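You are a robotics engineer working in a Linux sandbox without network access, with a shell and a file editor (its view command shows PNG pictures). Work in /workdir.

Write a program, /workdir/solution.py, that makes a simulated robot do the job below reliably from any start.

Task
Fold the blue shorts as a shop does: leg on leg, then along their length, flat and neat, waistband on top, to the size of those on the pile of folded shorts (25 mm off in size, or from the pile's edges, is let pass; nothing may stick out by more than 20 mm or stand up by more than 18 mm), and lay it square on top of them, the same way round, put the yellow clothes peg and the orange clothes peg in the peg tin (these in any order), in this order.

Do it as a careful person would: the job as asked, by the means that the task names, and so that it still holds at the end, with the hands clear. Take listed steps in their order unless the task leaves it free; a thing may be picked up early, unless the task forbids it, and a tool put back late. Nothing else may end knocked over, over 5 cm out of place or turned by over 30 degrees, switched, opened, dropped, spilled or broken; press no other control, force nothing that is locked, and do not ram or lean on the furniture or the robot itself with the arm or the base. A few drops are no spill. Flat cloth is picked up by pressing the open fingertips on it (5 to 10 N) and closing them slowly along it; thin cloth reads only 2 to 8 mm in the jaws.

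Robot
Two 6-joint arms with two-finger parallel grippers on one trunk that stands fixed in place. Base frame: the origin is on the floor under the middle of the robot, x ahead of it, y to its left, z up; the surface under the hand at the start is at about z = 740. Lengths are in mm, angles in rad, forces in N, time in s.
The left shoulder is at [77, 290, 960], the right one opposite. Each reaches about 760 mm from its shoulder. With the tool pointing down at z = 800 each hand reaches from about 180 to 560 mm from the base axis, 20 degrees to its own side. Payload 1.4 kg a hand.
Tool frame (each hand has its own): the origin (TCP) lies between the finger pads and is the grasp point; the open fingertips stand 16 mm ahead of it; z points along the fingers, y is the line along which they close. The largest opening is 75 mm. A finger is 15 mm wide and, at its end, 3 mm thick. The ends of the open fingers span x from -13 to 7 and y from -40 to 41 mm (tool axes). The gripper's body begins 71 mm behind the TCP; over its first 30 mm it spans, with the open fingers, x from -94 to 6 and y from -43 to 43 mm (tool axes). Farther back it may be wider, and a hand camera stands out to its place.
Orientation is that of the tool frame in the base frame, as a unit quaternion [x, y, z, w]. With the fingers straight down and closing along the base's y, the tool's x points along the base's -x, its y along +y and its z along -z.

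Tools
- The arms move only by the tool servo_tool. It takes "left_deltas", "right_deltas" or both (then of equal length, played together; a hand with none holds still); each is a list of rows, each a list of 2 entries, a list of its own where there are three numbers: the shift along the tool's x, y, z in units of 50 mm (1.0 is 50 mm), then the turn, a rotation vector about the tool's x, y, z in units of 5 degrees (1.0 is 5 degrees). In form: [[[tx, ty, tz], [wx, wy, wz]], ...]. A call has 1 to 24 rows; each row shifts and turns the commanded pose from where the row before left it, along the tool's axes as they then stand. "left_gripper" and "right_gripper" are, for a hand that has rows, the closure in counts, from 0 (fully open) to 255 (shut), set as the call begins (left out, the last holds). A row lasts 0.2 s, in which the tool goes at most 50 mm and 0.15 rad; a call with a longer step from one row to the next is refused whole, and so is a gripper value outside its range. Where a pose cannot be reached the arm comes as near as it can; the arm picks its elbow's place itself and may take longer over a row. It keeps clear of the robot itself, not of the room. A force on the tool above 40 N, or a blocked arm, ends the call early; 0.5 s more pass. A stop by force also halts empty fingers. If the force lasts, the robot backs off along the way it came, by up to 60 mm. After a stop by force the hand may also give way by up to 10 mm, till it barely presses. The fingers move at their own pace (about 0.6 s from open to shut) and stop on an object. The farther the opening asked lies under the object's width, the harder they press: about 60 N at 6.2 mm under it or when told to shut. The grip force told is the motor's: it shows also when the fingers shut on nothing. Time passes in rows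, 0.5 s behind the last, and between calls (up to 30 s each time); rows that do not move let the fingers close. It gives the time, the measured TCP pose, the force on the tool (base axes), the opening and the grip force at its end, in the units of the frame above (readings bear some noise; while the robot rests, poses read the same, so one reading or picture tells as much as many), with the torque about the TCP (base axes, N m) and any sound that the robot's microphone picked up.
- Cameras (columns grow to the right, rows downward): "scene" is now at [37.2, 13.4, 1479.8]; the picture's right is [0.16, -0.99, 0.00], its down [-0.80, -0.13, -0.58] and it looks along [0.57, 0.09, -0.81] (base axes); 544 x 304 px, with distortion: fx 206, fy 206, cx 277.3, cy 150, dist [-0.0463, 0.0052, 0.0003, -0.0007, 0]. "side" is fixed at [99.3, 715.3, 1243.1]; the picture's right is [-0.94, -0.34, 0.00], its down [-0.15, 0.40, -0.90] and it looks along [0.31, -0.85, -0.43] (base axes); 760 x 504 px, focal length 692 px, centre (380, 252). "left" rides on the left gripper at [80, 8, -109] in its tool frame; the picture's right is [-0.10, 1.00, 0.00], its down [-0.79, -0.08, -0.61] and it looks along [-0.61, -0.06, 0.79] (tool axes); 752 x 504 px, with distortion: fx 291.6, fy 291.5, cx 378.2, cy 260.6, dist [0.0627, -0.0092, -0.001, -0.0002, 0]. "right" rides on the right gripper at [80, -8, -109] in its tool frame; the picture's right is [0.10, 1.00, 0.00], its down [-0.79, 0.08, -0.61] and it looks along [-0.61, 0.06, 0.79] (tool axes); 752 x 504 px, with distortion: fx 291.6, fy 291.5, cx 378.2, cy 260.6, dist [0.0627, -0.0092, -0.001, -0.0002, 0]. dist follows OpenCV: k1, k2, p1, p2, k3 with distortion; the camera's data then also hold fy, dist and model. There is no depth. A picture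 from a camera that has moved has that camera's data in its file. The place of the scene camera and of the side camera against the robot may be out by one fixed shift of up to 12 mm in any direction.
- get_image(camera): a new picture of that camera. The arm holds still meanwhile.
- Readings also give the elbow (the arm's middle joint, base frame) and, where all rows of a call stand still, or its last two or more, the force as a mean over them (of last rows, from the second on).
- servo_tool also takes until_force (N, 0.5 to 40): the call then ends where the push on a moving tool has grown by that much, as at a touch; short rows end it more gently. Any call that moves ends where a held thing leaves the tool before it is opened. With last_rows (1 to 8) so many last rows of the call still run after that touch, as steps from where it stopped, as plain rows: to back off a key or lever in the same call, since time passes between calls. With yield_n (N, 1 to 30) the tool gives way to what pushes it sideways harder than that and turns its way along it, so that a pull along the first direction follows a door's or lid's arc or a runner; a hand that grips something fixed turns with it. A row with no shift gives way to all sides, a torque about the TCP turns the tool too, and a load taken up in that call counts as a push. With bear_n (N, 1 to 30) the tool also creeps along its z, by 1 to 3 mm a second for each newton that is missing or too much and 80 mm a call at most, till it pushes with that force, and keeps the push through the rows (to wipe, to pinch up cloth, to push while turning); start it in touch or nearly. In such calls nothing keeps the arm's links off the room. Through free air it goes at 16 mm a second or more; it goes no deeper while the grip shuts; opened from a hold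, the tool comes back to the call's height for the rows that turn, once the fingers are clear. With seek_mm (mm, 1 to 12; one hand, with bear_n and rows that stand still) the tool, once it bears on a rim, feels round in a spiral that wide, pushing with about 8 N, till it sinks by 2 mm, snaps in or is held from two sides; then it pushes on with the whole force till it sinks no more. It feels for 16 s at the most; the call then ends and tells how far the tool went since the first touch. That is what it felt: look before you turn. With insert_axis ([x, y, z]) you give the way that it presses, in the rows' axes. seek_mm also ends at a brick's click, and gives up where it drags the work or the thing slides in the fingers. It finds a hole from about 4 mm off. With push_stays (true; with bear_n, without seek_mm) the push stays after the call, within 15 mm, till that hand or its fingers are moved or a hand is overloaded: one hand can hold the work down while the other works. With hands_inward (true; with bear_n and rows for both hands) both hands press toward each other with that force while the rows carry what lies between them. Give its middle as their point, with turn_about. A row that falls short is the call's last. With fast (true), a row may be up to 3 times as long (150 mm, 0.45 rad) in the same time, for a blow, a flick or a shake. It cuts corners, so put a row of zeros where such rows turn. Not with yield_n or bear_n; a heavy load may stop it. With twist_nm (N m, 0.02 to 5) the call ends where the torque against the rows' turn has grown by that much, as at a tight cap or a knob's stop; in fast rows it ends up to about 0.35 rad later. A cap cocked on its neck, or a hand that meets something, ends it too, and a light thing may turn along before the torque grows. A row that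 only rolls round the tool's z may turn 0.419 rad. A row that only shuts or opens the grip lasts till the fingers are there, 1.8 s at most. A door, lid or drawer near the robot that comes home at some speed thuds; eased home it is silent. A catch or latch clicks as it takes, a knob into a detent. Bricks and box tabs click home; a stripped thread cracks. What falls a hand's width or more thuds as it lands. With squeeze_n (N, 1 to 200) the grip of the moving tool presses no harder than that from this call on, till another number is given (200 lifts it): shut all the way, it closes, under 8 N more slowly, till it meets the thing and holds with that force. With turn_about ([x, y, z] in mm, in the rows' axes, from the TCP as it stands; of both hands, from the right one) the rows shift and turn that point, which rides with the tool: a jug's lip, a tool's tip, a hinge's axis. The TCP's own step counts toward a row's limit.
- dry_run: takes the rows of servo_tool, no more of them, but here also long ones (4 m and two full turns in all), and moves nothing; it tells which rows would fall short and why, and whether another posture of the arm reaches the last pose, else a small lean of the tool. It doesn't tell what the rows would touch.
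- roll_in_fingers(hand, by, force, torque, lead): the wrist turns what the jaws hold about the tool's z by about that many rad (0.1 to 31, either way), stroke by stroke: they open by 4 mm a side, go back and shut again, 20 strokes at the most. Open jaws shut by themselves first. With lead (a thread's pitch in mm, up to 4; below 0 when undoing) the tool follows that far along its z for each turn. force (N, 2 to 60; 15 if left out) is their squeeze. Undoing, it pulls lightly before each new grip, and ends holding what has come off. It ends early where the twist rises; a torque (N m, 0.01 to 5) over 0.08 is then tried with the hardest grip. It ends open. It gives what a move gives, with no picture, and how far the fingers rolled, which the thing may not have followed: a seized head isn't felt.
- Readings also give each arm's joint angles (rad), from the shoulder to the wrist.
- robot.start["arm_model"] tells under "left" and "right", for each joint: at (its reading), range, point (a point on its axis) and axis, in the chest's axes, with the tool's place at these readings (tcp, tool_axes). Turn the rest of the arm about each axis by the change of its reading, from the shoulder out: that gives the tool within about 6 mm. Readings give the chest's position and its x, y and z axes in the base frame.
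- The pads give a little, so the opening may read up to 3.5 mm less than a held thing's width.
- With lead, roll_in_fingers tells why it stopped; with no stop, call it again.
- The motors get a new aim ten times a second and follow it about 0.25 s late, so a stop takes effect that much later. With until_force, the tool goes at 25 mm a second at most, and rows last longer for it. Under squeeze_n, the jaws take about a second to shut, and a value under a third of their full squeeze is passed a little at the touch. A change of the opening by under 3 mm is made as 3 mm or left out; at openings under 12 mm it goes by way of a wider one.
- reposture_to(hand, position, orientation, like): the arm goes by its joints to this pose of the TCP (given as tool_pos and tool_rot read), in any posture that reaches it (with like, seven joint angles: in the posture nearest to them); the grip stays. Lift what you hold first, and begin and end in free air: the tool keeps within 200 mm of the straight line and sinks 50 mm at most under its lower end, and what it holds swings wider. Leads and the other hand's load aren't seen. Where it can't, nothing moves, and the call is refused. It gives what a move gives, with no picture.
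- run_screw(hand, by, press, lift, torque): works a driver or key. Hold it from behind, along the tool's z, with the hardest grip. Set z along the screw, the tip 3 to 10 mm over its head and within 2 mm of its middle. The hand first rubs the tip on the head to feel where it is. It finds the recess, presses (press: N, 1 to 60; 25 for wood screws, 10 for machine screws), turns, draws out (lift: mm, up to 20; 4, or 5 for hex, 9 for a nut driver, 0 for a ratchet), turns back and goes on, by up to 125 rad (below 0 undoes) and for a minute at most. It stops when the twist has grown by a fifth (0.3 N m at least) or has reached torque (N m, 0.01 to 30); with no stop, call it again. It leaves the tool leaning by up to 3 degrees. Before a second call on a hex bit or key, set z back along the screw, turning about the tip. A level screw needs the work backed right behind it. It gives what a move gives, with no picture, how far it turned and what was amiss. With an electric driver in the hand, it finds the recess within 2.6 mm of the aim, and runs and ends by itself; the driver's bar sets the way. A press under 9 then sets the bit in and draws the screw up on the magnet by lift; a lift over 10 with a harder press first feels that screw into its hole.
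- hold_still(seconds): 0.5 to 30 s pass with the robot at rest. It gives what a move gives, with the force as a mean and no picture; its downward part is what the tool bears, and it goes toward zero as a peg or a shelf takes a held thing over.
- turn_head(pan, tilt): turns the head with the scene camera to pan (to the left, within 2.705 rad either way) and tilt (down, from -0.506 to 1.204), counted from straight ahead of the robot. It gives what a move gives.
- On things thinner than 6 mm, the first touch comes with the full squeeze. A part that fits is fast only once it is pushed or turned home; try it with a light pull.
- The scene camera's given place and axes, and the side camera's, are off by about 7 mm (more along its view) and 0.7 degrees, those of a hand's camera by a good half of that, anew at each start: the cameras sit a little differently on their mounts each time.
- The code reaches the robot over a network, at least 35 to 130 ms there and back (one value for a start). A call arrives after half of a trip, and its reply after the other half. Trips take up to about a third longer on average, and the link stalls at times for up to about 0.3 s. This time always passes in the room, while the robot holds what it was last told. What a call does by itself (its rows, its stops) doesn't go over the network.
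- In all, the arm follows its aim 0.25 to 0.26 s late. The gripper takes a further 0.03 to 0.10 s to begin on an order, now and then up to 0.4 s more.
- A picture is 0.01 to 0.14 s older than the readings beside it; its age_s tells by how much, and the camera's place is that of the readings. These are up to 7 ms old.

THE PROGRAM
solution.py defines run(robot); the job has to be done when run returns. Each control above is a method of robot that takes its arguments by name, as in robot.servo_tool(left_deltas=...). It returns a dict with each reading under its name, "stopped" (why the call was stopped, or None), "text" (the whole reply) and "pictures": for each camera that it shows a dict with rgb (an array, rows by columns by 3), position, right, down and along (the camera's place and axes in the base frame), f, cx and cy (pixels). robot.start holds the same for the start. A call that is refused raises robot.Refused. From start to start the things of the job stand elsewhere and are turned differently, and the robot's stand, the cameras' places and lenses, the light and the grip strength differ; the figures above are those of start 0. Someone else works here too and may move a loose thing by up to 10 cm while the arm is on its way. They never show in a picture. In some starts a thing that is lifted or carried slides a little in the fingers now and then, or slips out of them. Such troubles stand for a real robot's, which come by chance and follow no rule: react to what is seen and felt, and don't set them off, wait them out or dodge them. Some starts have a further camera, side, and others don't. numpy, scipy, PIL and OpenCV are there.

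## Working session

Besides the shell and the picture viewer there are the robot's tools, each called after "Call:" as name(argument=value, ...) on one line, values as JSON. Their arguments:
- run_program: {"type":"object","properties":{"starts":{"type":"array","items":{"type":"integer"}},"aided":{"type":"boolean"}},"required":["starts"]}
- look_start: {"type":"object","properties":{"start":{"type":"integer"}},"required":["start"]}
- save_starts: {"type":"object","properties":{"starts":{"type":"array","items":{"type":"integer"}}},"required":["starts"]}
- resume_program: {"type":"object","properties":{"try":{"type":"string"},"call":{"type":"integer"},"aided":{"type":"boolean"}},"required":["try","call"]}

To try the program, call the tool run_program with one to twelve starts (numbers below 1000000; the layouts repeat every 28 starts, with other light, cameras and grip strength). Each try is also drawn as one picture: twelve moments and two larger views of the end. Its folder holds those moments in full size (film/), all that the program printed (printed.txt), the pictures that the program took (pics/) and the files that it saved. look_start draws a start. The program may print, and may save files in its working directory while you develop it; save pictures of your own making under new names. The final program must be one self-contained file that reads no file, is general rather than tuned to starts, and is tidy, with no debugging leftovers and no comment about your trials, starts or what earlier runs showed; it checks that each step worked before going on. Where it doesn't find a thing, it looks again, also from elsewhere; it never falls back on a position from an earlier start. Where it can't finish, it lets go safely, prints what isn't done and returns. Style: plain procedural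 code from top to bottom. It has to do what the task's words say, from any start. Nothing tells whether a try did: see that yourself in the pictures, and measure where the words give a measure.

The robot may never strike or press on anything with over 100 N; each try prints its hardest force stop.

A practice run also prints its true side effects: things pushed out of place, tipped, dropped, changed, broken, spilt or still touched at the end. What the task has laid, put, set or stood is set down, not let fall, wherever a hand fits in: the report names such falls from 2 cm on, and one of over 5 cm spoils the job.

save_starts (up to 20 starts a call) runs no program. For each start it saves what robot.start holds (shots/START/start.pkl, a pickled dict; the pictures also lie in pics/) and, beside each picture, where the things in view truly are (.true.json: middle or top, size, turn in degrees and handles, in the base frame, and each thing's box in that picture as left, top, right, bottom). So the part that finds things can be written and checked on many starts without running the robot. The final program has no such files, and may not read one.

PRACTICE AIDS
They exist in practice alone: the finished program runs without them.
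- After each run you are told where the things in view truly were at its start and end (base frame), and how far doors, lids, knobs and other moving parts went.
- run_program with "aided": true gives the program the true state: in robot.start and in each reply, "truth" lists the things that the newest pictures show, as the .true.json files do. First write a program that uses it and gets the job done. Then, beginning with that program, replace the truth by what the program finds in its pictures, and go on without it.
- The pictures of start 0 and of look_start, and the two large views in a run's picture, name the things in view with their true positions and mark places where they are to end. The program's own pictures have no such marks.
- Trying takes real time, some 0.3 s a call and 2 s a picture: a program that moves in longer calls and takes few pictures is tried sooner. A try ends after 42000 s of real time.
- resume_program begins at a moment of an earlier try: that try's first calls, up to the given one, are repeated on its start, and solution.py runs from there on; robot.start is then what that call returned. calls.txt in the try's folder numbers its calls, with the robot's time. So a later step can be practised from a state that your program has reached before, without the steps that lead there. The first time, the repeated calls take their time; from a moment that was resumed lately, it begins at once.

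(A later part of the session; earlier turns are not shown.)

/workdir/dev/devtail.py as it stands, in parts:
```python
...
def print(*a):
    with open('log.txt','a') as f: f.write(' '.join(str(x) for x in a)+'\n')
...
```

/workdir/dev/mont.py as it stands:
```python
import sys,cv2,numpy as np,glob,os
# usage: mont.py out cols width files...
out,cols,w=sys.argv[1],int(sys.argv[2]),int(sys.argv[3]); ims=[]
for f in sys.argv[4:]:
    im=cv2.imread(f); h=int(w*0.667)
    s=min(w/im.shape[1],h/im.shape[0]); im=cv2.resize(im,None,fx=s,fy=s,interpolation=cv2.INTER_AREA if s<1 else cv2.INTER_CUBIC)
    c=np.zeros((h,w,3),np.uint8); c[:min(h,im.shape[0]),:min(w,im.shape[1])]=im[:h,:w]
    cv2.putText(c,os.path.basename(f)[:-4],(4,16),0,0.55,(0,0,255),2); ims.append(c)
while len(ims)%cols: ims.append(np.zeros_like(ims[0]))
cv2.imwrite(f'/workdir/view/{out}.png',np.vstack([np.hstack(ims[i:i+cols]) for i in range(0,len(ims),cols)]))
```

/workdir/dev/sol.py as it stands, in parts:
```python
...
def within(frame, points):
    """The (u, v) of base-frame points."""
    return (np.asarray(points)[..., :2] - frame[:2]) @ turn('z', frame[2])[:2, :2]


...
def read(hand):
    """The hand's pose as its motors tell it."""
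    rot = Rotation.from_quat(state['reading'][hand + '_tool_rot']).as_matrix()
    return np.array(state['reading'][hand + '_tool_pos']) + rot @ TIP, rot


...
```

```bash
cd /workdir/dev; cat devtail.py; echo ------; cat ev.py; echo ------; cat sk.py; echo -----; cat mt.sh; echo; echo -----; cat hp.py; echo ----; cat half.py; echo ----; cat lay.py
```

```text
# ---- development logging
import traceback,re
np.set_printoptions(precision=1,suppress=True,linewidth=200)
def print(*a):
    with open('log.txt','a') as f: f.write(' '.join(str(x) for x in a)+'\n')
def _st(tag,hands=HANDS):
    r=state['reading']
    print(tag,'t=%.0f'%r['time_s'],*[f"| {h[0]} {fingertips(h).round().astype(int)} d={(read(h)[0]-state['aim'][h][0]).round().astype(int)} Fz={r[h+'_wrist_force'][2]:.0f} w={opening(h)}" for h in hands])
def _truth(name='blue shorts'):
    return next((t for t in state.get('truth') or [] if t['name']==name and 'centre' in t),None)
def look(camera):
    r=state['robot'].get_image(camera=camera); state['truth']=r.get('truth')
    for t in r.get('truth') or []:
        if t['name']=='folded red shorts' and 'centre' in t: state['tpile']=np.array([*point((*t['centre'][:2],t['yaw']+90),-139,158,0)[:2],t['yaw']+90])
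    return corrected(r['pictures'][camera],camera)
def _rep(tag,frame=None,full=False):
    t=_truth()
    if t is None: return
    c=np.array(t['own_corners']+[t['neck']]); f=state.get('tpile') if frame is None else frame
    if f is not None: print('   ',tag,'top',t['top_z'],np.c_[within(f,c),c[:,2]].round().astype(int).tolist())
    if f is not None and full:
        c=np.array(t['corners']+[t['centre']]); print('        box',np.c_[within(f,c),c[:,2]].round().astype(int).tolist(),t.get('lies_open'),{k:v for k,v in t.items() if k not in ('name','centre','corners','top_z','own_corners','neck','box','lies_open')})
def _wrap(name,after):
    f=globals()[name]
    def g(*a,**k):
        r=f(*a,**k); after(r,*a); return r
    globals()[name]=g
_wrap('locate_hand',lambda r,h,*a:print('  locate',h,'red' if a[1]==PILE_EDGE_Z else 'blue',r,state['hand error'][h][0].round(),Rotation.from_matrix(state['hand error'][h][1]).as_rotvec(degrees=True),[len(v[-1]) for v in a[0]]))
_wrap('align_hand_camera',lambda r,h:print('  mount',state['camera error'][h]))
_wrap('survey_flat_shorts',lambda r:(print('flat',r),_rep('true',np.zeros(3))))
_wrap('press',lambda r,p,*a:(_st('press',list(p)),[look(h) for h in p if PRESSPICS]))
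_wrap('pinch',lambda r,h:_st('pinch',h))
_wrap('find_halved_shorts',lambda r,p:(print('halved',r and r[0],'scene err',state['camera error']['scene']),_rep('true',np.zeros(3))))
_wrap('find_pile',lambda r,p:print('pile',r and r[0],'true',state.get('tpile')))
_wrap('lift_halved_shorts',lambda r,p:(_st('hang'),print('  grips',np.array(list(state['grips'].values())))))
_wrap('allow_for_sag',lambda r,p,a:_st('sag'))
_wrap('blue_over_pile',lambda r,p:_rep('REP',full=True))
_wrap('peg_ahead',lambda r,*a:print('  peg ahead %.0f'%r[0],'w',opening(RIGHT)))
_wrap('pick_up_peg',lambda r,c,p:_st(f'pick {c} {p} {r}',[RIGHT]))
_wrap('set_peg_in_tin',lambda r,c,t,*a:print('  set',r,t,*[np.array((_truth(n) or {}).get('centre',[0])) for n in (c+' clothes peg','peg tin')]))
_wrap('lower_peg',lambda r,z:print('  lower miss',r,'Fz',state['reading']['right_wrist_force'][2]))
def _over(r,h,g):
    look(RIGHT); T={t['name']:np.array(t['centre']) for t in state['truth'] or [] if 'centre' in t}
    print('  over',[(n[:6],(c-T['peg tin']).round()) for n,c in T.items() if 'clothes' in n and c[2]>785 and 'peg tin' in T])
_wrap('come_down_to',_over)
_follow=follow
def follow(*a,**k):
    t0=state['reading']['time_s']; r=_follow(*a,**k); x=state['reading']['text']
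    if 'out of reach' in x: print('   !!',[l[:200] for l in x.split('\n') if 'out of reach' in l],[np.round(apart(state['aim'][h],read(h)),2).tolist() for h in HANDS])
    elif max(apart(state['aim'][h],read(h))[0] for h in a[0])>55: print('   ??',[np.round(apart(state['aim'][h],read(h)),2).tolist() for h in HANDS],[l[:160] for l in x.split('\n') if not re.match(r'(time_s|left_|right_|chest|head|left joints|right joints)',l)][:3])
    return r
_wrap('set_fingers',lambda r,h,w:_st('release',h) if w==22 else None)
class _Dry:
    def __init__(s,r): s.r=r
    def __getattr__(s,n): return getattr(s.r,n)
    def dry_run(s,**k):
        r=s.r.dry_run(**k); print('   dry',r['text'][:200]); return r
    def reposture_to(s,**k):
        print('   REPOSTURE',k['hand'],np.round(apart(state['aim'][k['hand']],read(k['hand'])),2)); return s.r.reposture_to(**k)
_run=run
def run(robot):
    try: _run(_Dry(robot)); _st('end',[])
    except Exception: print(traceback.format_exc())
PRESSPICS=False
------
"""ev.py runs... : the packet's extents in the pile's true frame, from the true points"""
import sys,re,glob,ast,numpy as np
R=[]
for d in sorted(sum([glob.glob(f'/workdir/runs/{a}_start*') for a in sys.argv[1:]],[])):
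    try: t=open(d+'/log.txt').read()
    except: continue
    r=re.findall(r'REP top (\S+) (\[.*\])\n +box (\[\[.*?\]\])',t)
    if not r: continue
    s=int(d.split('start')[1]); top=float(r[-1][0]); own=np.array(ast.literal_eval(r[-1][1])); P=np.vstack([own,ast.literal_eval(r[-1][2])])
    e=np.array([P[:,0].min(),P[:,0].max()-278,P[:,1].max(),P[:,1].min()+317]); z=np.array([e[1]-e[0],e[2]-e[3]])
    bad=(abs(e)>25).any() or (abs(z)>25).any() or top>808
    R.append([*e,*z,top]); print(f'{d.split("/")[-1][:3]} {s:4d} L{s%28:<2d} near %4d far %4d left %4d right %4d | len %4d wid %4d | top %d'%(*e,*z,top),'waist2-1 %4d %4d'%tuple(own[2,:2]-own[3,:2]),'hem %4d %4d | %4d %4d'%(*own[0,:2],*own[1,:2]),'n=%d'%(len(r)-1),'BAD' if bad else '')
print('median',np.median(R,0),'mad',1.48*np.median(abs(R-np.median(R,0)),0).round())
------
"""sk.py runs: skew of the packet against the hands' located errors"""
import sys,re,glob,ast,numpy as np
A=lambda x:np.array(x.split(),float)
def rows(runs):
    out=[]
    for d in sorted(sum([glob.glob(f'/workdir/runs/{a}_start*') for a in runs],[])):
        run,s=d.split('/')[-1].split('_start')
        try:
            t=open(d+'/log.txt').read(); m=re.search(r'^halved \[(.*?)\] scene err \[(.*?)\]\n +true top \S+ (.*)',t,re.M); t2=t[m.end():t.index('\nhang')]
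            c=np.array(ast.literal_eval(re.search(r'REP top \S+ (\[.*\])',t).group(1)),float)
        except Exception: continue
        if len(re.findall('^pinch',t2,re.M))>1: continue
        E={h+k:np.concatenate([A(x) for x in re.findall(rf'locate {h} {k} \w+ \[(.*?)\] \[(.*?)\]',t2)[-1]]) for h in ('left','right') for k in ('red','blue')}
        P=[A(x) for x in re.findall(r'\| . \[(.*?)\]',re.search(r'^pinch.*',t2,re.M).group(0))]
        P0=[A(x) for x in re.findall(r'\| . \[(.*?)\]',re.search(r'^press.*',t2,re.M).group(0))]
        N=[A(x) for x in re.findall(r'\| . \[(.*?)\]',re.findall(r'^sag.*',t,re.M)[1])]
        out.append(dict(run=run,s=int(s),c=c,E=E,P=P,P0=P0,N=N,frame=A(m.group(1)),err=A(m.group(2)),true=np.array(ast.literal_eval(m.group(3)),float),pile=A(re.search(r'^pile \[(.*?)\]',t,re.M).group(1))))
    return out
if __name__=='__main__':
    import sol as S
    for r in sorted(rows(sys.argv[1:]),key=lambda r:r['s']%28):
        c=r['c']; w=lambda f,p:S.within(f,p)[0]
        print(r['run'],r['s'],'L%-2d'%(r['s']%28),'neck-waist %3d neckv %3d waist %3d hem %3d'%(c[4,0]-c[2:4,0].mean(),c[4,1],c[2:4,0].mean(),c[0,0]),
          '| press u %3d %3d pinch %3d %3d near %2d %2d'%(*[w(r['frame'],p) for p in r['P0']+r['P']],*[w(r['pile'],p) for p in r['N']]),'| blue x %3d %3d red x %3d %3d'%tuple(r['E'][k][0] for k in ('leftblue','rightblue','leftred','rightred')))
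-----
mkdir -p /tmp/mock; cd /tmp/mock; python - "$@" <<'P'
import sys; sys.path.insert(0,'/workdir/dev')
import m2
for i in sys.argv[1:]: m2.go(int(i),'/workdir/solution.py')
P

-----
"""hp.py run start what [python]: write a resume solution; what = pegs | pile | both"""
import sys,re
run,s,what=sys.argv[1:4]; t=open(f'/workdir/runs/{run}_start{s}/log.txt').read(); A=lambda x:list(map(float,x.split()))
err=A(re.search(r'scene err \[(.*?)\]',t).group(1)); mount=A(re.findall(r'mount \[(.*?)\]',t)[-1])
h=f'''

{sys.argv[4] if len(sys.argv)>4 else ""}
def _run(robot):
    state.update({{'robot': robot, 'reading': robot.hold_still(seconds=0.5), 'head': HEAD_VIEWS[0],
                  'camera error': dict(scene=np.array({err}),left=np.array({mount}),right=np.zeros(3)),
                  'hand error': {{hand: (np.zeros(3), np.eye(3)) for hand in HANDS}}}})
    state['aim'] = {{hand: read(hand) for hand in HANDS}}
    if {what!r} != 'pegs': carry_out('shorts', fold_onto_pile)
    if {what!r} != 'pile':
        for colour, side in zip(pegs_in_order(), (-10, 13)): carry_out(colour, put_peg_away, colour, side)
'''
open('/workdir/solution.py','w').write(open('sol.py').read()+open('devtail.py').read()+h)
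----
"""half.py out run cols res starts: top views of the shorts after the first fold"""
import sys,re,glob,numpy as np,cv2,cam,top,sol as S
def halved(run,s):
    t=open(f'/workdir/runs/{run}_start{s}/log.txt').read()
    fr=np.array(re.search(r'^flat \[(.*?)\]',t,re.M).group(1).split(),float)
    fs=sorted(glob.glob(f'/workdir/runs/{run}_start{s}/pics/*.png')); fs=[f for f in fs if '/000_' not in f]
    k=next(i for i,f in enumerate(fs) if 'left' in f); k=next(i for i in range(k,len(fs)) if 'scene' in fs[i])
    return fr,fs[k],[f for f in fs[:k] if 'left' in f]
if __name__=='__main__':
    out,run,cols,res=sys.argv[1:5]; ims=[]
    for s in sys.argv[5:]:
        fr,f,_=halved(run,s); p=cam.loadpic(f); p['axes']=np.array([p['right'],p['down'],p['along']]); p['rgb']=p['rgb'].astype(np.float32)
        im=S.top_view(p,748,(-50,520,-370,50),float(res),fr)[0][::-1,::-1]; im=np.nan_to_num(im); g=np.median(im[...,1])
        im=((im/g-1)*1.8*120+120).clip(0,255).astype(np.uint8).copy(); cv2.putText(im,s,(4,16),0,0.6,(255,255,0),2); ims.append(im)
    top.tile(out,ims,int(cols))
----
"""lay.py out run starts: top views at the first lay-out measurement and at the end, with the true points"""
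import sys,re,ast,glob,numpy as np,cv2,cam,top,sol as S
out,run=sys.argv[1:3]; ims=[]
for s in sys.argv[3:]:
    pile,err,t=top.info(run,s); fs=top.scenes(run,s)
    hand=[f for f in sorted(glob.glob(f'/workdir/runs/{run}_start{s}/pics/*_right.png'))][2]
    fs=[f for f in fs if f>hand]
    tp=np.array(re.findall(r'^pile .* true \[(.*?)\]',t,re.M)[0].split(),float)
    reps=re.findall(r'REP top (\S+) (\[.*\])\n +box (\[\[.*?\]\])',t)
    for f,r in ((fs[1],reps[0]),(fs[len(reps)],reps[-1])):
        area=(-80,380,-400,80); res=1.25
        im=top.view(f,pile,err,res,area=area)
        for k,c in ((1,(0,255,0)),(2,(255,0,255))):
            for u,v,z in ast.literal_eval(r[k])[:5 if k==1 else 4]: cv2.circle(im,(int((area[3]-v)/res),int((area[1]-u)/res)),3,c,1)
        cv2.putText(im,s+' '+f.split('/')[-1][:3],(4,16),0,0.6,(255,255,0),2); ims.append(im)
top.tile(out,ims,4)
```

```bash
cd /workdir/dev; python ev.py 046 052; python sk.py 046 052; ls ../runs | sed 's/_start.*//' | uniq -c | awk '$1>3'
```

```text
046  616 L0  near   -6 far    0 left    6 right   12 | len    6 wid   -6 | top 808 waist2-1  -15  -15 hem  200 -305 |  188 -302 n=1 
046  618 L2  near  -14 far    0 left   -6 right   16 | len   14 wid  -22 | top 808 waist2-1  -28  -31 hem  197 -301 |  184 -298 n=1 
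046  620 L4  near  -19 far    4 left  -11 right   39 | len   23 wid  -50 | top 804 waist2-1  -18  -17 hem  205 -278 |  184 -277 n=1 BAD
046  624 L8  near  -11 far   -6 left   -7 right    1 | len    5 wid   -8 | top 805 waist2-1  -14  -21 hem  195 -316 |  188 -315 n=1 
046  625 L9  near  -15 far   -6 left   -6 right   12 | len    9 wid  -18 | top 803 waist2-1  -12  -30 hem  179 -305 |  147 -288 n=1 
046  626 L10 near   -4 far    2 left   -3 right   17 | len    6 wid  -20 | top 803 waist2-1  -23  -10 hem  207 -300 |  174 -279 n=1 
046  627 L11 near   -5 far   -1 left   -9 right    4 | len    4 wid  -13 | top 803 waist2-1  -18  -20 hem  210 -313 |  205 -306 n=1 
046  629 L13 near  -13 far   -7 left    1 right   13 | len    6 wid  -12 | top 805 waist2-1   -6    4 hem  200 -304 |  182 -302 n=1 
046  632 L16 near    3 far   -1 left   -1 right   15 | len   -4 wid  -16 | top 804 waist2-1   -5   18 hem  200 -299 |  175 -302 n=1 
046  635 L19 near   -9 far  -11 left    6 right   19 | len   -2 wid  -13 | top 817 waist2-1  -11   -4 hem  207 -298 |  184 -277 n=1 BAD
046  637 L21 near   -4 far   -2 left   -9 right   23 | len    2 wid  -32 | top 799 waist2-1  -15   -8 hem  206 -294 |  195 -270 n=1 BAD
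046  642 L26 near  -11 far   -5 left  -10 right   -1 | len    6 wid   -9 | top 800 waist2-1  -19  -21 hem  189 -312 |  185 -318 n=1 
052  644 L0  near    6 far    6 left    7 right    1 | len    0 wid    6 | top 802 waist2-1  -15  -10 hem  185 -316 |  174 -299 n=1 
052  647 L3  near  -10 far   -4 left    0 right    2 | len    6 wid   -2 | top 800 waist2-1  -15  -16 hem  193 -315 |  190 -313 n=1 
052  648 L4  near  -25 far    0 left  -26 right   26 | len   25 wid  -52 | top 803 waist2-1  -15  -17 hem  201 -291 |  195 -289 n=1 BAD
052  649 L5  near   -7 far    6 left   10 right    4 | len   13 wid    6 | top 799 waist2-1  -17  -16 hem  167 -313 |  163 -308 n=1 
052  651 L7  near   -9 far   10 left   -5 right    2 | len   19 wid   -7 | top 798 waist2-1  -27  -38 hem  179 -315 |  135 -287 n=1 
052  654 L10 near   -7 far    2 left    7 right   32 | len    9 wid  -25 | top 806 waist2-1  -43  -12 hem  185 -280 |  196 -225 n=1 BAD
052  658 L14 near   -9 far    4 left    3 right    6 | len   13 wid   -3 | top 801 waist2-1  -14  -10 hem  193 -309 |  178 -311 n=1 
052  660 L16 near  -12 far    5 left    6 right   17 | len   17 wid  -11 | top 804 waist2-1  -21    0 hem  216 -300 |  183 -299 n=1 
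052  663 L19 near   -7 far   -8 left   13 right   32 | len   -1 wid  -19 | top 813 waist2-1  -13  -12 hem  211 -285 |  204 -283 n=2 BAD
052  665 L21 near   -7 far   -3 left   -7 right    6 | len    4 wid  -13 | top 802 waist2-1   -8   11 hem  203 -311 |  186 -308 n=1 
052  667 L23 near  -18 far    9 left  -17 right   25 | len   27 wid  -42 | top 802 waist2-1  -19  -21 hem  184 -292 |  178 -291 n=1 BAD
052  671 L27 near  -16 far   -4 left   -4 right    3 | len   12 wid   -7 | top 807 waist2-1  -20  -19 hem  187 -314 |  181 -312 n=1 
median [-9.00e+00 -5.00e-01 -3.50e+00  1.25e+01  6.00e+00 -1.30e+01  8.03e+02] mad [ 5.92  5.92  8.88 13.32  8.88  8.88  2.96]
046 616 L0  neck-waist -11 neckv   9 waist 280 hem 207 | press u 208 212 pinch 221 218 near 26 31 | blue x  -2  -1 red x -10 -12
052 644 L0  neck-waist -23 neckv  21 waist 294 hem 210 | press u 206 206 pinch 224 209 near 27 31 | blue x  -1   0 red x  -9 -13
046 618 L2  neck-waist   3 neckv -16 waist 272 hem 201 | press u 206 213 pinch 219 220 near 23 31 | blue x   0   0 red x -12 -14
052 647 L3  neck-waist   0 neckv  -9 waist 277 hem 209 | press u 207 206 pinch 221 209 near 25 31 | blue x  -2   0 red x  -5   5
046 620 L4  neck-waist  -4 neckv  -7 waist 290 hem 222 | press u 212 215 pinch 238 222 near 12 30 | blue x  -2  -1 red x  -7  -9
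052 648 L4  neck-waist  12 neckv -36 waist 279 hem 209 | press u 216 208 pinch 239 213 near  9 30 | blue x   0   0 red x  -5   1
052 649 L5  neck-waist  -3 neckv  12 waist 295 hem 196 | press u 206 205 pinch 213 214 near 25 28 | blue x   0  -2 red x  -6  -9
052 651 L7  neck-waist  -5 neckv -13 waist 297 hem 206 | press u 205 206 pinch 211 206 near 27 30 | blue x   0  -1 red x  -9 -14
046 624 L8  neck-waist   9 neckv -22 waist 275 hem 204 | press u 207 212 pinch 219 218 near 28 31 | blue x   1   1 red x   2   5
046 625 L9  neck-waist   5 neckv -16 waist 274 hem 191 | press u 210 211 pinch 230 219 near 25 31 | blue x   2   2 red x -14   7
046 626 L10 neck-waist   3 neckv  -7 waist 286 hem 217 | press u 204 213 pinch 217 215 near 28 27 | blue x   0  -1 red x  -9 -10
046 627 L11 neck-waist   8 neckv -27 waist 285 hem 222 | press u 207 213 pinch 218 216 near 36 33 | blue x  -2   0 red x   1   2
046 629 L13 neck-waist  -4 neckv   6 waist 280 hem 219 | press u 206 211 pinch 218 215 near 24 32 | blue x  -2   0 red x  -8   7
052 658 L14 neck-waist -23 neckv  17 waist 291 hem 220 | press u 204 207 pinch 216 213 near 24 36 | blue x   0  -2 red x  -7 -15
046 632 L16 neck-waist -10 neckv   7 waist 293 hem 223 | press u 205 212 pinch 212 226 near 25 34 | blue x  -3  -1 red x   4   2
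052 660 L16 neck-waist -23 neckv  26 waist 295 hem 252 | press u 207 210 pinch 218 216 near 26 36 | blue x  -1  -2 red x  -4  -5
046 635 L19 neck-waist -26 neckv  18 waist 270 hem 221 | press u 207 213 pinch 213 219 near 23 33 | blue x   0   0 red x -16   0
052 663 L19 neck-waist -35 neckv  23 waist 276 hem 231 | press u 206 210 pinch 211 218 near 23 36 | blue x   1   0 red x  -4  11
046 637 L21 neck-waist   5 neckv -12 waist 286 hem 222 | press u 202 213 pinch 211 218 near 25 31 | blue x   1  -1 red x  -5  -1
052 665 L21 neck-waist  -8 neckv   4 waist 287 hem 222 | press u 205 209 pinch 217 209 near 24 30 | blue x   0  -1 red x  -4   3
052 667 L23 neck-waist  16 neckv -33 waist 287 hem 194 | press u 207 207 pinch 233 215 near 12 28 | blue x  -2   0 red x  -3  -2
046 642 L26 neck-waist   3 neckv -19 waist 281 hem 208 | press u 207 212 pinch 216 215 near 29 30 | blue x  -1  -1 red x  -6 -12
052 671 L27 neck-waist  -6 neckv  -5 waist 281 hem 210 | press u 206 208 pinch 217 215 near 28 33 | blue x   0  -1 red x  -9  -6
      4 005
     10 006
     12 007
     12 008
     12 009
     12 010
     12 011
     12 012
     12 013
     12 015
     12 016
     12 017
     12 019
     12 020
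      6 021
     12 022
     12 025
     12 027
     12 028
     12 034
     12 046
     12 052
```

```bash
cd /workdir/runs; for s in 648 667; do echo == $s; cut -c1-220 052_start$s/log.txt | grep -v "box" | head -48; done
```

```text
== 648
flat [212.4 205.5   0.5]
    true top 757.0 [[215, -107, 746], [215, 527, 746], [695, 408, 747], [694, 15, 750], [695, 210, 743]]
  mount [-1.5  2.6  0. ]
  locate left blue True [-6.  2.  4.] [-0.1  1.3 -5.4] [114]
  locate left blue True [-3. -3.  5.] [ 2.1  0.7 -5. ] [122]
press t=17 | l [232 486 746] d=[ 7 -1 21] Fz=19 w=53.8
pinch t=20 | l [244 486 746] d=[19 -2 21] Fz=18 w=4.3
press t=34 | l [317 -87 752] d=[ 5 -3 22] Fz=8 w=17.5
press t=41 | l [284 -84 753] d=[ 1  4 23] Fz=7 w=17.8
Move cut short: out of reach
   !! ["left hand out of reach, approached as far as the arm can: row 2 (row 2: the arm would meet the robot's body; short by 2.0 mm and 0.087 rad)"] [[0.0, 0.0], [6.67, 0.02]]
pile [ 378.3 -120.7   -1.4] true [ 373.6 -117.2   -2. ]
halved [201.6 195.9   0.1] scene err [4.5 0.9 2.3]
    true top 765.0 [[204, -118, 742], [199, -112, 761], [673, 1, 757], [681, 10, 747], [676, 191, 759]]
  locate left red True [ -3.  -2. -11.] [-1.7  1.7 -3.6] [58]
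  locate right red True [0. 6. 6.] [3.  0.7 0.2] [116]
  locate left red True [ -5.  -5. -10.] [-1.9  4.5 -2.5] [58, 20]
  locate right red True [ 1.  8. 13.] [ 1.2  1.3 -1.2] [116, 58]
  locate left blue True [-0.  4.  5.] [-1.4 -0.7 -6.1] [372]
  locate right blue True [0. 4. 1.] [ 2.2  0.9 -1. ] [370]
press t=64 | l [418 157 749] d=[-3  3 25] Fz=24 w=74.7 | r [411 -47 747] d=[ 8  2 23] Fz=8 w=74.7
pinch t=71 | l [441 149 749] d=[21 -5 25] Fz=18 w=7.3 | r [416 -41 747] d=[13  9 23] Fz=9 w=8.2
hang t=74 | l [ 384   41 1043] d=[-14  -5 -31] Fz=-4 w=6.3 | r [ 405 -154 1085] d=[ -3  11 -17] Fz=-4 w=7.5
  grips [ -26.9 -249.9]
pile [ 379.6 -121.3   -1.7] true [ 373.6 -117.2   -2. ]
   ?? [[60.62, 0.14], [22.01, 0.09]] []
sag t=77 | l [ 461 -152 1027] d=[-17  -2 -58] Fz=-0 w=6.2 | r [ 474 -364 1065] d=[  2   9 -20] Fz=1 w=7.2
   ?? [[77.01, 0.15], [32.36, 0.09]] []
   dry every row is in reach
sag t=84 | l [ 387 -152  800] d=[-18   0 -42] Fz=-5 w=5.9 | r [ 403 -364  814] d=[ 3 11 -8] Fz=-4 w=7.2
    REP top 834.0 [[209, -293, 784], [201, -290, 774], [271, -220, 794], [287, -206, 777], [291, -36, 796]]
Laid out: waistband at 286 (least 286), left edge at -22.
sag t=85 | l [ 375 -156  798] d=[-16  -3 -25] Fz=-1 w=5.9 | r [ 390 -370  798] d=[9 7 7] Fz=6 w=7.2
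sag t=86 | l [ 373 -153  795] d=[-16  -3 -24] Fz=-2 w=5.9 | r [ 386 -367  796] d=[12  6 10] Fz=5 w=7.2
release t=88 | l [ 371 -147  789] d=[-18   2 -26] Fz=-0 w=21.9 | r [ 382 -370  791] d=[10  2  9] Fz=3 w=22.2
    REP top 803.0 [[201, -291, 783], [195, -289, 774], [260, -222, 792], [275, -205, 779], [278, -34, 794]]
On the pile: waistband at 274 (least 274), left edge at -22.
Done: the blue shorts folded square on the pile
  peg ahead 14 w 45.2
pick orange [ 244.6 -224.9   -7.4] 742.5646741871692 t=108 | r [ 221 -214  777] d=[ 0 -1 -7] Fz=-2 w=17.6
  peg ahead 9 w 17.6
  over [('orange', array([-8., -9., 54.]))]
  lower miss [ 4.2 -0.8 -2.1] Fz 2.7
  set True [ 266. -346.] [ 256. -355.  752.] [ 261. -343.  765.]
Done: the orange peg in the tin
  peg ahead 6 w 45.4
pick yellow [ 277.  -160.4   -1.1] 742.4592689469953 t=136 | r [ 252 -154  775] d=[ -2  -3 -10] Fz=-3 w=18.3
  peg ahead -5 w 18.3
== 667
flat [212.9 254.3   0.1]
    true top 757.0 [[215, -57, 746], [215, 577, 746], [695, 458, 747], [694, 65, 750], [695, 260, 743]]
  mount [3.  4.5 0. ]
  locate left blue True [ 2.  7. -2.] [-1.4  2.6 -4.4] [125]
  locate left blue True [  1. -15.  -6.] [-2.   0.5 -3.8] [128]
press t=16 | l [231 536 740] d=[-1  1 15] Fz=8 w=53.6
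pinch t=21 | l [242 537 739] d=[10  1 14] Fz=8 w=3.7
press t=40 | l [316 -38 744] d=[ 3 -1 14] Fz=5 w=17.4
press t=48 | l [283 -36 744] d=[ 4 -1 14] Fz=6 w=18.5
Move cut short: out of reach
   !! ["left hand out of reach, approached as far as the arm can: row 2 (row 2: the arm would meet the robot's body; short by 1.0 mm and 0.105 rad)"] [[0.0, 0.0], [5.02, 0.01]]
pile [371.2 -86.8   2.8] true [371.9 -83.5   3. ]
halved [202.1 256.5  -0.1] scene err [-1.4  3.7 11.9]
    true top 766.0 [[213, -56, 742], [207, -57, 759], [680, 61, 757], [690, 71, 748], [681, 251, 760]]
  locate left red True [ -1.   1. -16.] [-0.3  2.3 -2.4] [58]
  locate right red True [-2.  5.  3.] [0.7 1.  1.8] [117]
  locate left red True [ -3.  -3. -16.] [-1.3  5.1 -1.7] [58, 26]
  locate right red True [-2.  7.  4.] [0.6 1.7 1. ] [117, 58]
  locate left blue True [-2. -2. -0.] [ 1.4  1.7 -6.8] [288]
  locate right blue True [ 0.  4. -3.] [0.9 1.5 1.1] [416]
press t=71 | l [410 220 749] d=[-18  11  25] Fz=22 w=74.0 | r [409   9 745] d=[ 1  6 21] Fz=7 w=75.1
pinch t=78 | l [436 215 749] d=[ 8  5 25] Fz=16 w=8.1 | r [417  17 745] d=[ 9 13 27] Fz=9 w=6.7
hang t=82 | l [ 388  113 1037] d=[-12  -2 -37] Fz=-3 w=4.4 | r [ 402  -89 1086] d=[ -2  14 -11] Fz=0 w=6.7
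  grips [ -21.1 -244.1]
pile [370.4 -87.8   3.2] true [371.9 -83.5   3. ]
sag t=85 | l [ 461 -102 1038] d=[-11   1 -47] Fz=-0 w=4.4 | r [ 485 -319 1064] d=[  2   7 -21] Fz=1 w=6.7
   ?? [[61.1, 0.13], [31.27, 0.08]] []
   dry every row is in reach
sag t=92 | l [ 385 -110  811] d=[-15   1 -31] Fz=-4 w=4.1 | r [ 411 -324  813] d=[  0  10 -10] Fz=-4 w=6.3
    REP top 829.0 [[194, -293, 778], [187, -292, 774], [278, -217, 794], [296, -197, 772], [303, -33, 791]]
Laid out: waistband at 294 (least 292), left edge at -16.
sag t=93 | l [ 369 -115  805] d=[-13  -2  -9] Fz=1 w=4.1 | r [ 396 -329  797] d=[6 7 4] Fz=4 w=6.3
sag t=94 | l [ 367 -113  803] d=[-13  -2  -5] Fz=2 w=4.1 | r [ 390 -327  794] d=[7 6 6] Fz=4 w=6.3
release t=101 | l [ 367 -107  794] d=[-12   3  -8] Fz=3 w=22.2 | r [ 390 -325  792] d=[9 8 7] Fz=0 w=22.6
    REP top 802.0 [[184, -292, 778], [178, -291, 774], [262, -219, 794], [281, -198, 778], [287, -34, 791]]
On the pile: waistband at 282 (least 280), left edge at -14.
Done: the blue shorts folded square on the pile
  peg ahead 9 w 45.5
pick orange [ 242.4 -161.7  -73.7] 742.6703488034823 t=120 | r [ 236 -146  779] d=[ 0 -2 -6] Fz=-4 w=18.1
  peg ahead 8 w 18.1
  over [('orange', array([-10., -11.,  55.]))]
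  lower miss [ 3.6 -0.3  1. ] Fz 7.9
  set True [ 244. -282.] [ 240. -289.  752.] [ 246. -277.  765.]
Done: the orange peg in the tin
  peg ahead 8 w 44.4
pick yellow [309.3 -76.6  -7.4] 743.1668332661131 t=149 | r [292 -71 773] d=[  0  -4 -12] Fz=-2 w=17.8
  peg ahead 9 w 17.8
  over [('yellow', array([-9., 13., 50.]))]
```

```bash
cd /workdir/dev; cat > sk3.py <<'E'
import sys,re,glob,ast,numpy as np,sol as S
A=lambda x:np.array(x.split(),float)
rows=[]
for run in sys.argv[1:]:
  for d in sorted(glob.glob(f'/workdir/runs/{run}_start*')):
    s=int(d.split('start')[1]); 
    try: t=open(d+'/log.txt').read()
    except: continue
    sg=re.findall(r'^sag.*',t,re.M)
    reps=re.findall(r'REP top (\S+) (\[.*\])',t)
    if len(sg)<2 or not reps: continue
    pile=A(re.findall(r'^pile \[(.*?)\]',t,re.M)[0]); tp=A(re.findall(r'^pile .* true \[(.*?)\]',t,re.M)[0])
    P=[[A(x) for x in re.findall(r'\| . \[(.*?)\]',l)] for l in sg[:2]]
    D=[[A(x) for x in re.findall(r'd=\[(.*?)\]',l)] for l in sg[:2]]
    c=np.array(ast.literal_eval(reps[0][1]),float)
    U=[[S.within(pile,p) for p in q] for q in P]
    rows.append((s%28,run,s,U,D,c,pile,tp,float(reps[0][0])))
for L,run,s,U,D,c,pile,tp,top in sorted(rows,key=lambda r:r[:3]):
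    print('L%-2d %s %d'%(L,run,s),'pile %4d %4d %3d dyaw %4.1f'%(*pile,pile[2]-tp[2]),'| ready u %4d %4d (L-R %3d) v %4d %4d dz %3d %3d'%(U[0][0][0],U[0][1][0],U[0][0][0]-U[0][1][0],U[0][0][1],U[0][1][1],D[0][0][2],D[0][1][2]),'| near %3d v %3d %4d'%(U[1][0][0]-U[1][1][0],U[1][0][1],U[1][1][1]),'| neck %3d %3d waist %3d %4d n-w %3d hem %3d %4d top %d'%(*c[4,:2],*c[3,:2],c[4,0]-c[2:4,0].mean(),*c[0,:2],top))
E
python sk3.py 034 046 052
```

```text
L0  046 616 pile  404  -94   0 dyaw -0.1 | ready u   89  101 (L-R -11) v  -24 -228 dz -27 -14 | near  -4 v -30 -232 | neck 269   9 waist 287 -168 n-w -11 hem 207 -298 top 835
L0  052 644 pile  401  -97   0 dyaw -0.3 | ready u   90  100 (L-R -10) v  -20 -234 dz -26 -10 | near  -3 v -27 -237 | neck 271  21 waist 300 -157 n-w -23 hem 210 -305 top 830
L1  034 561 pile  469   -6  -1 dyaw  0.0 | ready u   92   99 (L-R  -7) v  -23 -232 dz -27 -10 | near  -3 v -28 -241 | neck 266  -1 waist 287 -186 n-w -15 hem 216 -313 top 826
L2  046 618 pile  434  -21   4 dyaw -0.4 | ready u   86  100 (L-R -14) v  -23 -221 dz -29 -16 | near  -8 v -31 -231 | neck 275 -16 waist 286 -172 n-w   3 hem 201 -298 top 842
L3  052 647 pile  497 -112   2 dyaw -0.3 | ready u   91   96 (L-R  -4) v  -22 -237 dz -32 -21 | near  -5 v -30 -243 | neck 278  -9 waist 284 -176 n-w   0 hem 209 -312 top 825
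L4  046 620 pile  374 -119  -2 dyaw  0.0 | ready u   86   99 (L-R -13) v  -24 -237 dz -47 -15 | near -17 v -29 -240 | neck 286  -7 waist 299 -179 n-w  -4 hem 222 -270 top 832
L4  052 648 pile  378 -120  -1 dyaw  0.6 | ready u   83  101 (L-R -18) v  -29 -240 dz -58 -20 | near -21 v -31 -242 | neck 291 -36 waist 287 -206 n-w  12 hem 209 -293 top 834
L5  052 649 pile  465  -63   5 dyaw -0.5 | ready u   94  100 (L-R  -6) v  -17 -233 dz -27 -14 | near  -2 v -24 -237 | neck 292  12 waist 302 -162 n-w  -3 hem 196 -304 top 831
L6  034 566 pile  474 -118   2 dyaw -0.5 | ready u   93  102 (L-R  -8) v  -22 -236 dz -24  -9 | near   0 v -24 -240 | neck 270   9 waist 291 -163 n-w -15 hem 205 -309 top 827
L7  052 651 pile  458 -110   4 dyaw -0.6 | ready u   93  100 (L-R  -7) v  -27 -239 dz -25 -11 | near  -3 v -30 -236 | neck 292 -13 waist 309 -162 n-w  -5 hem 206 -305 top 826
L8  046 624 pile  349 -119  -1 dyaw -0.5 | ready u   91  101 (L-R  -9) v  -24 -238 dz -26 -13 | near  -2 v -27 -237 | neck 284 -22 waist 282 -191 n-w   9 hem 204 -314 top 830
L9  034 569 pile  480  -98   2 dyaw  0.9 | ready u   92   97 (L-R  -4) v  -22 -232 dz -23 -19 | near   5 v -30 -246 | neck 256  13 waist 285 -172 n-w -25 hem 191 -315 top 833
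L9  046 625 pile  477  -98   2 dyaw  0.4 | ready u   87  100 (L-R -12) v  -30 -235 dz -28 -20 | near  -6 v -26 -239 | neck 279 -16 waist 278 -177 n-w   5 hem 191 -298 top 836
L10 034 570 pile  533 -155   2 dyaw -0.2 | ready u   45   44 (L-R   0) v  -21 -240 dz -23 -15 | near  -6 v -25 -242 | neck 289 -21 waist 292 -194 n-w   1 hem 177 -309 top 836
L10 034 598 pile  540 -154   3 dyaw  0.0 | ready u   45   44 (L-R   0) v  -24 -245 dz -21 -11 | near  -4 v -20 -246 | neck 266   5 waist 308 -135 n-w -32 hem  94 -285 top 835
L10 046 626 pile  538 -152   3 dyaw  0.1 | ready u   78   81 (L-R  -2) v  -29 -235 dz -25 -28 | near   1 v -30 -235 | neck 289  -7 waist 298 -188 n-w   3 hem 217 -298 top 829
L10 052 654 pile  536 -151   2 dyaw -0.1 | ready u   79   80 (L-R  -1) v  -24 -221 dz -29 -22 | near   2 v -26 -221 | neck 293 -28 waist 297 -181 n-w  17 hem 200 -275 top 831
L11 034 571 pile  529 -178  -2 dyaw  0.1 | ready u   49   46 (L-R   2) v  -21 -244 dz -18  -9 | near   3 v -26 -243 | neck 283  -3 waist 293 -173 n-w  -6 hem 199 -322 top 827
L11 034 599 pile  527 -179  -3 dyaw  0.0 | ready u   47   47 (L-R   0) v  -25 -247 dz -19 -12 | near   0 v -25 -243 | neck 283  -5 waist 296 -198 n-w -12 hem 187 -334 top 837
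L11 046 627 pile  529 -184  -2 dyaw  0.8 | ready u   62   62 (L-R   0) v  -26 -241 dz -15 -12 | near   3 v -30 -237 | neck 293 -27 waist 293 -194 n-w   8 hem 222 -314 top 823
L12 034 572 pile  452 -145   2 dyaw -0.6 | ready u   91   91 (L-R   0) v  -21 -239 dz -22 -13 | near   0 v -18 -232 | neck 289 -11 waist 303 -180 n-w  -6 hem 183 -329 top 820
L13 046 629 pile  416  -81   4 dyaw  0.0 | ready u   90  101 (L-R -10) v  -25 -234 dz -27 -13 | near  -7 v -31 -237 | neck 276   6 waist 283 -185 n-w  -4 hem 219 -295 top 832
L14 052 658 pile  503   -5  -2 dyaw  0.2 | ready u   91   98 (L-R  -7) v  -20 -228 dz -27  -4 | near -11 v -27 -231 | neck 268  17 waist 298 -158 n-w -23 hem 220 -294 top 829
L16 034 576 pile  542 -100  -2 dyaw  0.7 | ready u   93   90 (L-R   3) v  -15 -238 dz -19 -14 | near   3 v -26 -247 | neck 283 -30 waist 277 -222 n-w   8 hem 190 -335 top 834
L16 046 632 pile  543  -98  -2 dyaw  0.7 | ready u   93   95 (L-R  -1) v  -22 -237 dz -31 -16 | near  -9 v -28 -233 | neck 283   7 waist 296 -188 n-w -10 hem 223 -290 top 830
L16 052 660 pile  539  -94  -3 dyaw -0.5 | ready u   91   92 (L-R  -1) v  -18 -234 dz -31  -6 | near  -9 v -25 -234 | neck 272  26 waist 305 -156 n-w -23 hem 252 -280 top 827
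L19 046 635 pile  494  -75  -2 dyaw -0.5 | ready u   89  100 (L-R -10) v  -21 -225 dz -25 -12 | near  -9 v -31 -236 | neck 244  18 waist 275 -166 n-w -26 hem 221 -288 top 832
L19 052 663 pile  507  -72  -1 dyaw  0.9 | ready u   90  100 (L-R -10) v  -23 -220 dz -28 -11 | near -12 v -34 -232 | neck 241  23 waist 282 -153 n-w -35 hem 231 -278 top 836
L21 034 581 pile  471 -123   2 dyaw  0.5 | ready u   88   94 (L-R  -5) v  -23 -241 dz -24 -11 | near   2 v -21 -239 | neck 318 -62 waist 289 -230 n-w  33 hem 204 -316 top 832
L21 046 637 pile  471 -113   2 dyaw  0.9 | ready u   90  103 (L-R -12) v  -22 -230 dz -27 -13 | near  -6 v -29 -237 | neck 292 -12 waist 294 -188 n-w   5 hem 222 -289 top 826
L21 052 665 pile  472 -112   3 dyaw  1.0 | ready u   89  102 (L-R -12) v  -28 -233 dz -25 -13 | near  -6 v -31 -234 | neck 279   4 waist 291 -189 n-w  -8 hem 222 -302 top 823
L23 052 667 pile  371  -86   2 dyaw -0.2 | ready u   88  102 (L-R -13) v  -19 -237 dz -47 -21 | near -15 v -23 -238 | neck 303 -33 waist 296 -197 n-w  16 hem 194 -293 top 829
L26 034 586 pile  470 -161  -2 dyaw -1.1 | ready u   92   90 (L-R   1) v  -23 -245 dz -23 -12 | near  -1 v -19 -238 | neck 274  16 waist 297 -173 n-w -17 hem 218 -314 top 819
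L26 034 614 pile  476 -164   0 dyaw  0.3 | ready u   90   92 (L-R  -2) v  -25 -244 dz -25 -11 | near   0 v -25 -238 | neck 288  -7 waist 300 -180 n-w  -5 hem 210 -306 top 826
L26 046 642 pile  475 -166  -1 dyaw -0.6 | ready u   90   93 (L-R  -3) v  -23 -243 dz -29 -14 | near   0 v -26 -239 | neck 285 -19 waist 291 -184 n-w   3 hem 208 -306 top 823
L27 052 671 pile  431 -123   0 dyaw -0.1 | ready u   92  102 (L-R -10) v  -24 -223 dz -27 -10 | near  -5 v -33 -234 | neck 275  -5 waist 291 -173 n-w  -6 hem 210 -308 top 832
```

```bash
cd /workdir/dev; python lay.py lay19 052 663 660; cut -c1-200 ../runs/052_start663/log.txt | grep -v box | sed -n 10,45p; grep -n "" ../runs/052_start663/calls.txt | sed -n 55,100p | cut -c1-150
```

```text
pile [507.4 -72.3  -1.1] true [496.6 -70.2  -2. ]
halved [255.6 262.8  -0.2] scene err [3.2 1.4 6.8]
    true top 766.0 [[252, -56, 742], [248, -46, 760], [724, 66, 757], [731, 64, 748], [728, 252, 754]]
  locate left red True [-2. -5.  4.] [-4.2 -1.  -0.3] [53]
  locate right red True [  9.   5. -15.] [-2.8 -0.1  3.3] [97]
  locate left red True [-4. -7.  8.] [-3.6  0.5  1.3] [53, 44]
  locate right red True [ 11.   7. -12.] [-4.1  0.9  2.3] [97, 60]
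  locate left blue True [1. 7. 4.] [-5.2 -2.8 -1.1] [405]
  locate right blue True [ 0. -5. -4.] [-2.5  4.   4.1] [554]
press t=66 | l [462 232 749] d=[ 7 -1 25] Fz=9 w=74.6 | r [465  21 749] d=[ 3  4 25] Fz=7 w=74.9
pinch t=73 | l [467 229 749] d=[12 -4 25] Fz=10 w=10.9 | r [473  29 750] d=[11 12 33] Fz=10 w=6.3
hang t=77 | l [ 443  116 1065] d=[ -8   0 -29] Fz=-4 w=9.9 | r [ 470  -67 1073] d=[ 0 13 -9] Fz=3 w=5.9
  grips [ -18. -241.]
pile [502.1 -75.2  -0.1] true [496.6 -70.2  -2. ]
sag t=80 | l [ 597  -98 1057] d=[-10  -6 -28] Fz=-2 w=8.6 | r [ 604 -295 1074] d=[  2  20 -11] Fz=2 w=5.9
   dry every row is in reach
sag t=86 | l [ 530 -107  815] d=[ -5  -9 -15] Fz=-3 w=8.2 | r [ 539 -305  808] d=[ 8 16 -5] Fz=-5 w=5.6
    REP top 836.0 [[231, -278, 771], [224, -274, 769], [271, -165, 790], [282, -153, 778], [241, 23, 774]]
Laid out: waistband at 262 (least 248), left edge at 20.
pile None true [496.6 -70.2  -2. ]
sag t=91 | l [ 594 -104 1056] d=[-13  -9 -29] Fz=-3 w=7.9 | r [ 598 -303 1061] d=[ -4  15 -24] Fz=-1 w=5.6
   dry every row is in reach
sag t=97 | l [ 531 -105  817] d=[ -4 -11 -14] Fz=-4 w=7.6 | r [ 535 -304  817] d=[  4  13 -10] Fz=-3 w=5.6
    REP top 837.0 [[225, -277, 774], [218, -276, 772], [266, -167, 790], [278, -153, 776], [244, 21, 779]]
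Laid out: waistband at 262 (least 248), left edge at 23.
sag t=99 | l [ 535 -105  809] d=[ -8 -13  13] Fz=4 w=7.6 | r [ 522 -306  802] d=[ 9  8 10] Fz=0 w=5.6
sag t=100 | l [ 540 -105  806] d=[ -7 -16  17] Fz=3 w=7.6 | r [ 519 -305  802] d=[12  7 15] Fz=2 w=5.6
release t=106 | l [ 545 -100  799] d=[ -1 -13  17] Fz=3 w=22.4 | r [ 513 -306  794] d=[ 9  3 13] Fz=3 w=22.4
    REP top 813.0 [[211, -285, 779], [204, -283, 773], [257, -176, 792], [270, -164, 777], [250, 13, 784]]
On the pile: waistband at 260 (least 252), left edge at 16.
Done: the blue shorts folded square on the pile
  peg ahead -6 w 45.2
pick orange [ 344.4 -151.1  -22.2] 744.9387914693601 t=126 | r [ 317 -145  779] d=[-8 -2 -8] Fz=-3 w=17.5
  peg ahead -3 w 17.5
  over [('orange', array([  1., -11.,  59.]))]
  lower miss [ 2.9  0.5 -1.4] Fz 2.8
55:55 61.9 s servo_tool
56:56 62.0 s get_image
57:57 62.4 s get_image
58:58 64.4 s servo_tool
59:59 65.6 s servo_tool
60:60 66.4 s servo_tool
61:61 71.5 s servo_tool
62:62 72.8 s servo_tool
63:63 74.6 s servo_tool
64:64 76.6 s servo_tool
65:65 76.8 s get_image
66:66 79.6 s servo_tool
67:67 81.2 s servo_tool
68:68 81.3 s dry_run
69:69 83.2 s servo_tool
70:70 86.1 s servo_tool
71:71 86.2 s get_image
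72:72 88.7 s servo_tool
73:73 88.8 s get_image
74:74 90.6 s servo_tool
75:75 92.2 s servo_tool
76:76 92.4 s dry_run
77:77 94.3 s servo_tool
78:78 97.1 s servo_tool
79:79 97.2 s get_image
80:80 98.7 s servo_tool
81:81 99.5 s servo_tool
82:82 100.3 s servo_tool
83:83 106.0 s servo_tool
84:84 107.6 s servo_tool
85:85 108.8 s servo_tool
86:86 111.7 s servo_tool
87:87 111.8 s get_image
88:88 111.9 s get_image
89:89 112.7 s get_image
90:90 113.2 s get_image
91:91 113.3 s get_image
92:92 115.1 s servo_tool
93:93 116.0 s servo_tool
94:94 116.0 s get_image
95:95 117.2 s servo_tool
96:96 117.3 s get_image
97:97 118.4 s servo_tool
98:98 119.2 s servo_tool
99:99 120.0 s servo_tool
100:100 121.6 s servo_tool
```

View /workdir/view/lay19.png

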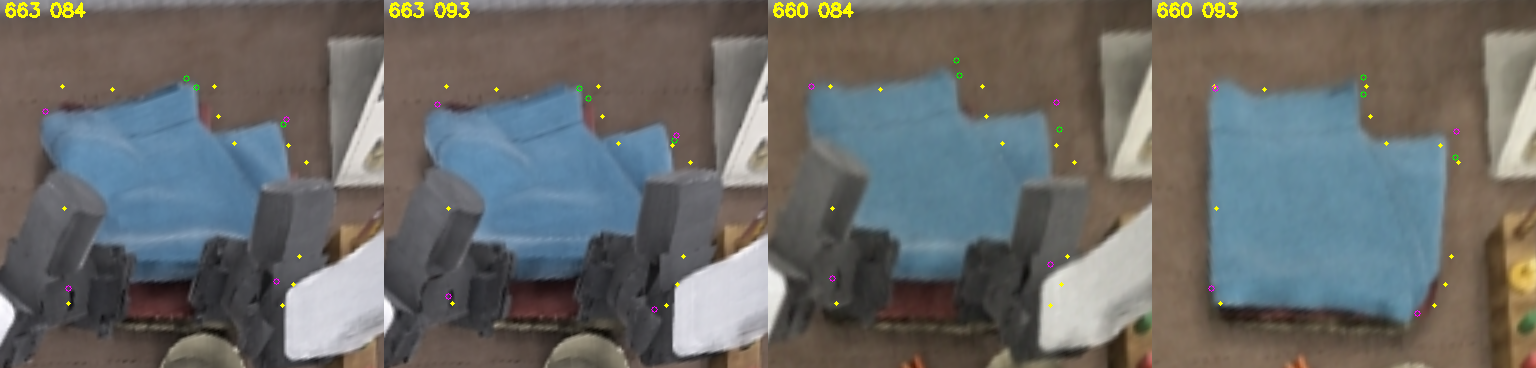

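```bash
cd /workdir/dev; python half.py h1 052 4 1.3 663 654 660 651; python half.py h2 046 4 1.3 635 626 625 637; python mont.py h3 1 1300 ../view/h1.png ../view/h2.png
```

```text
(no output)
```

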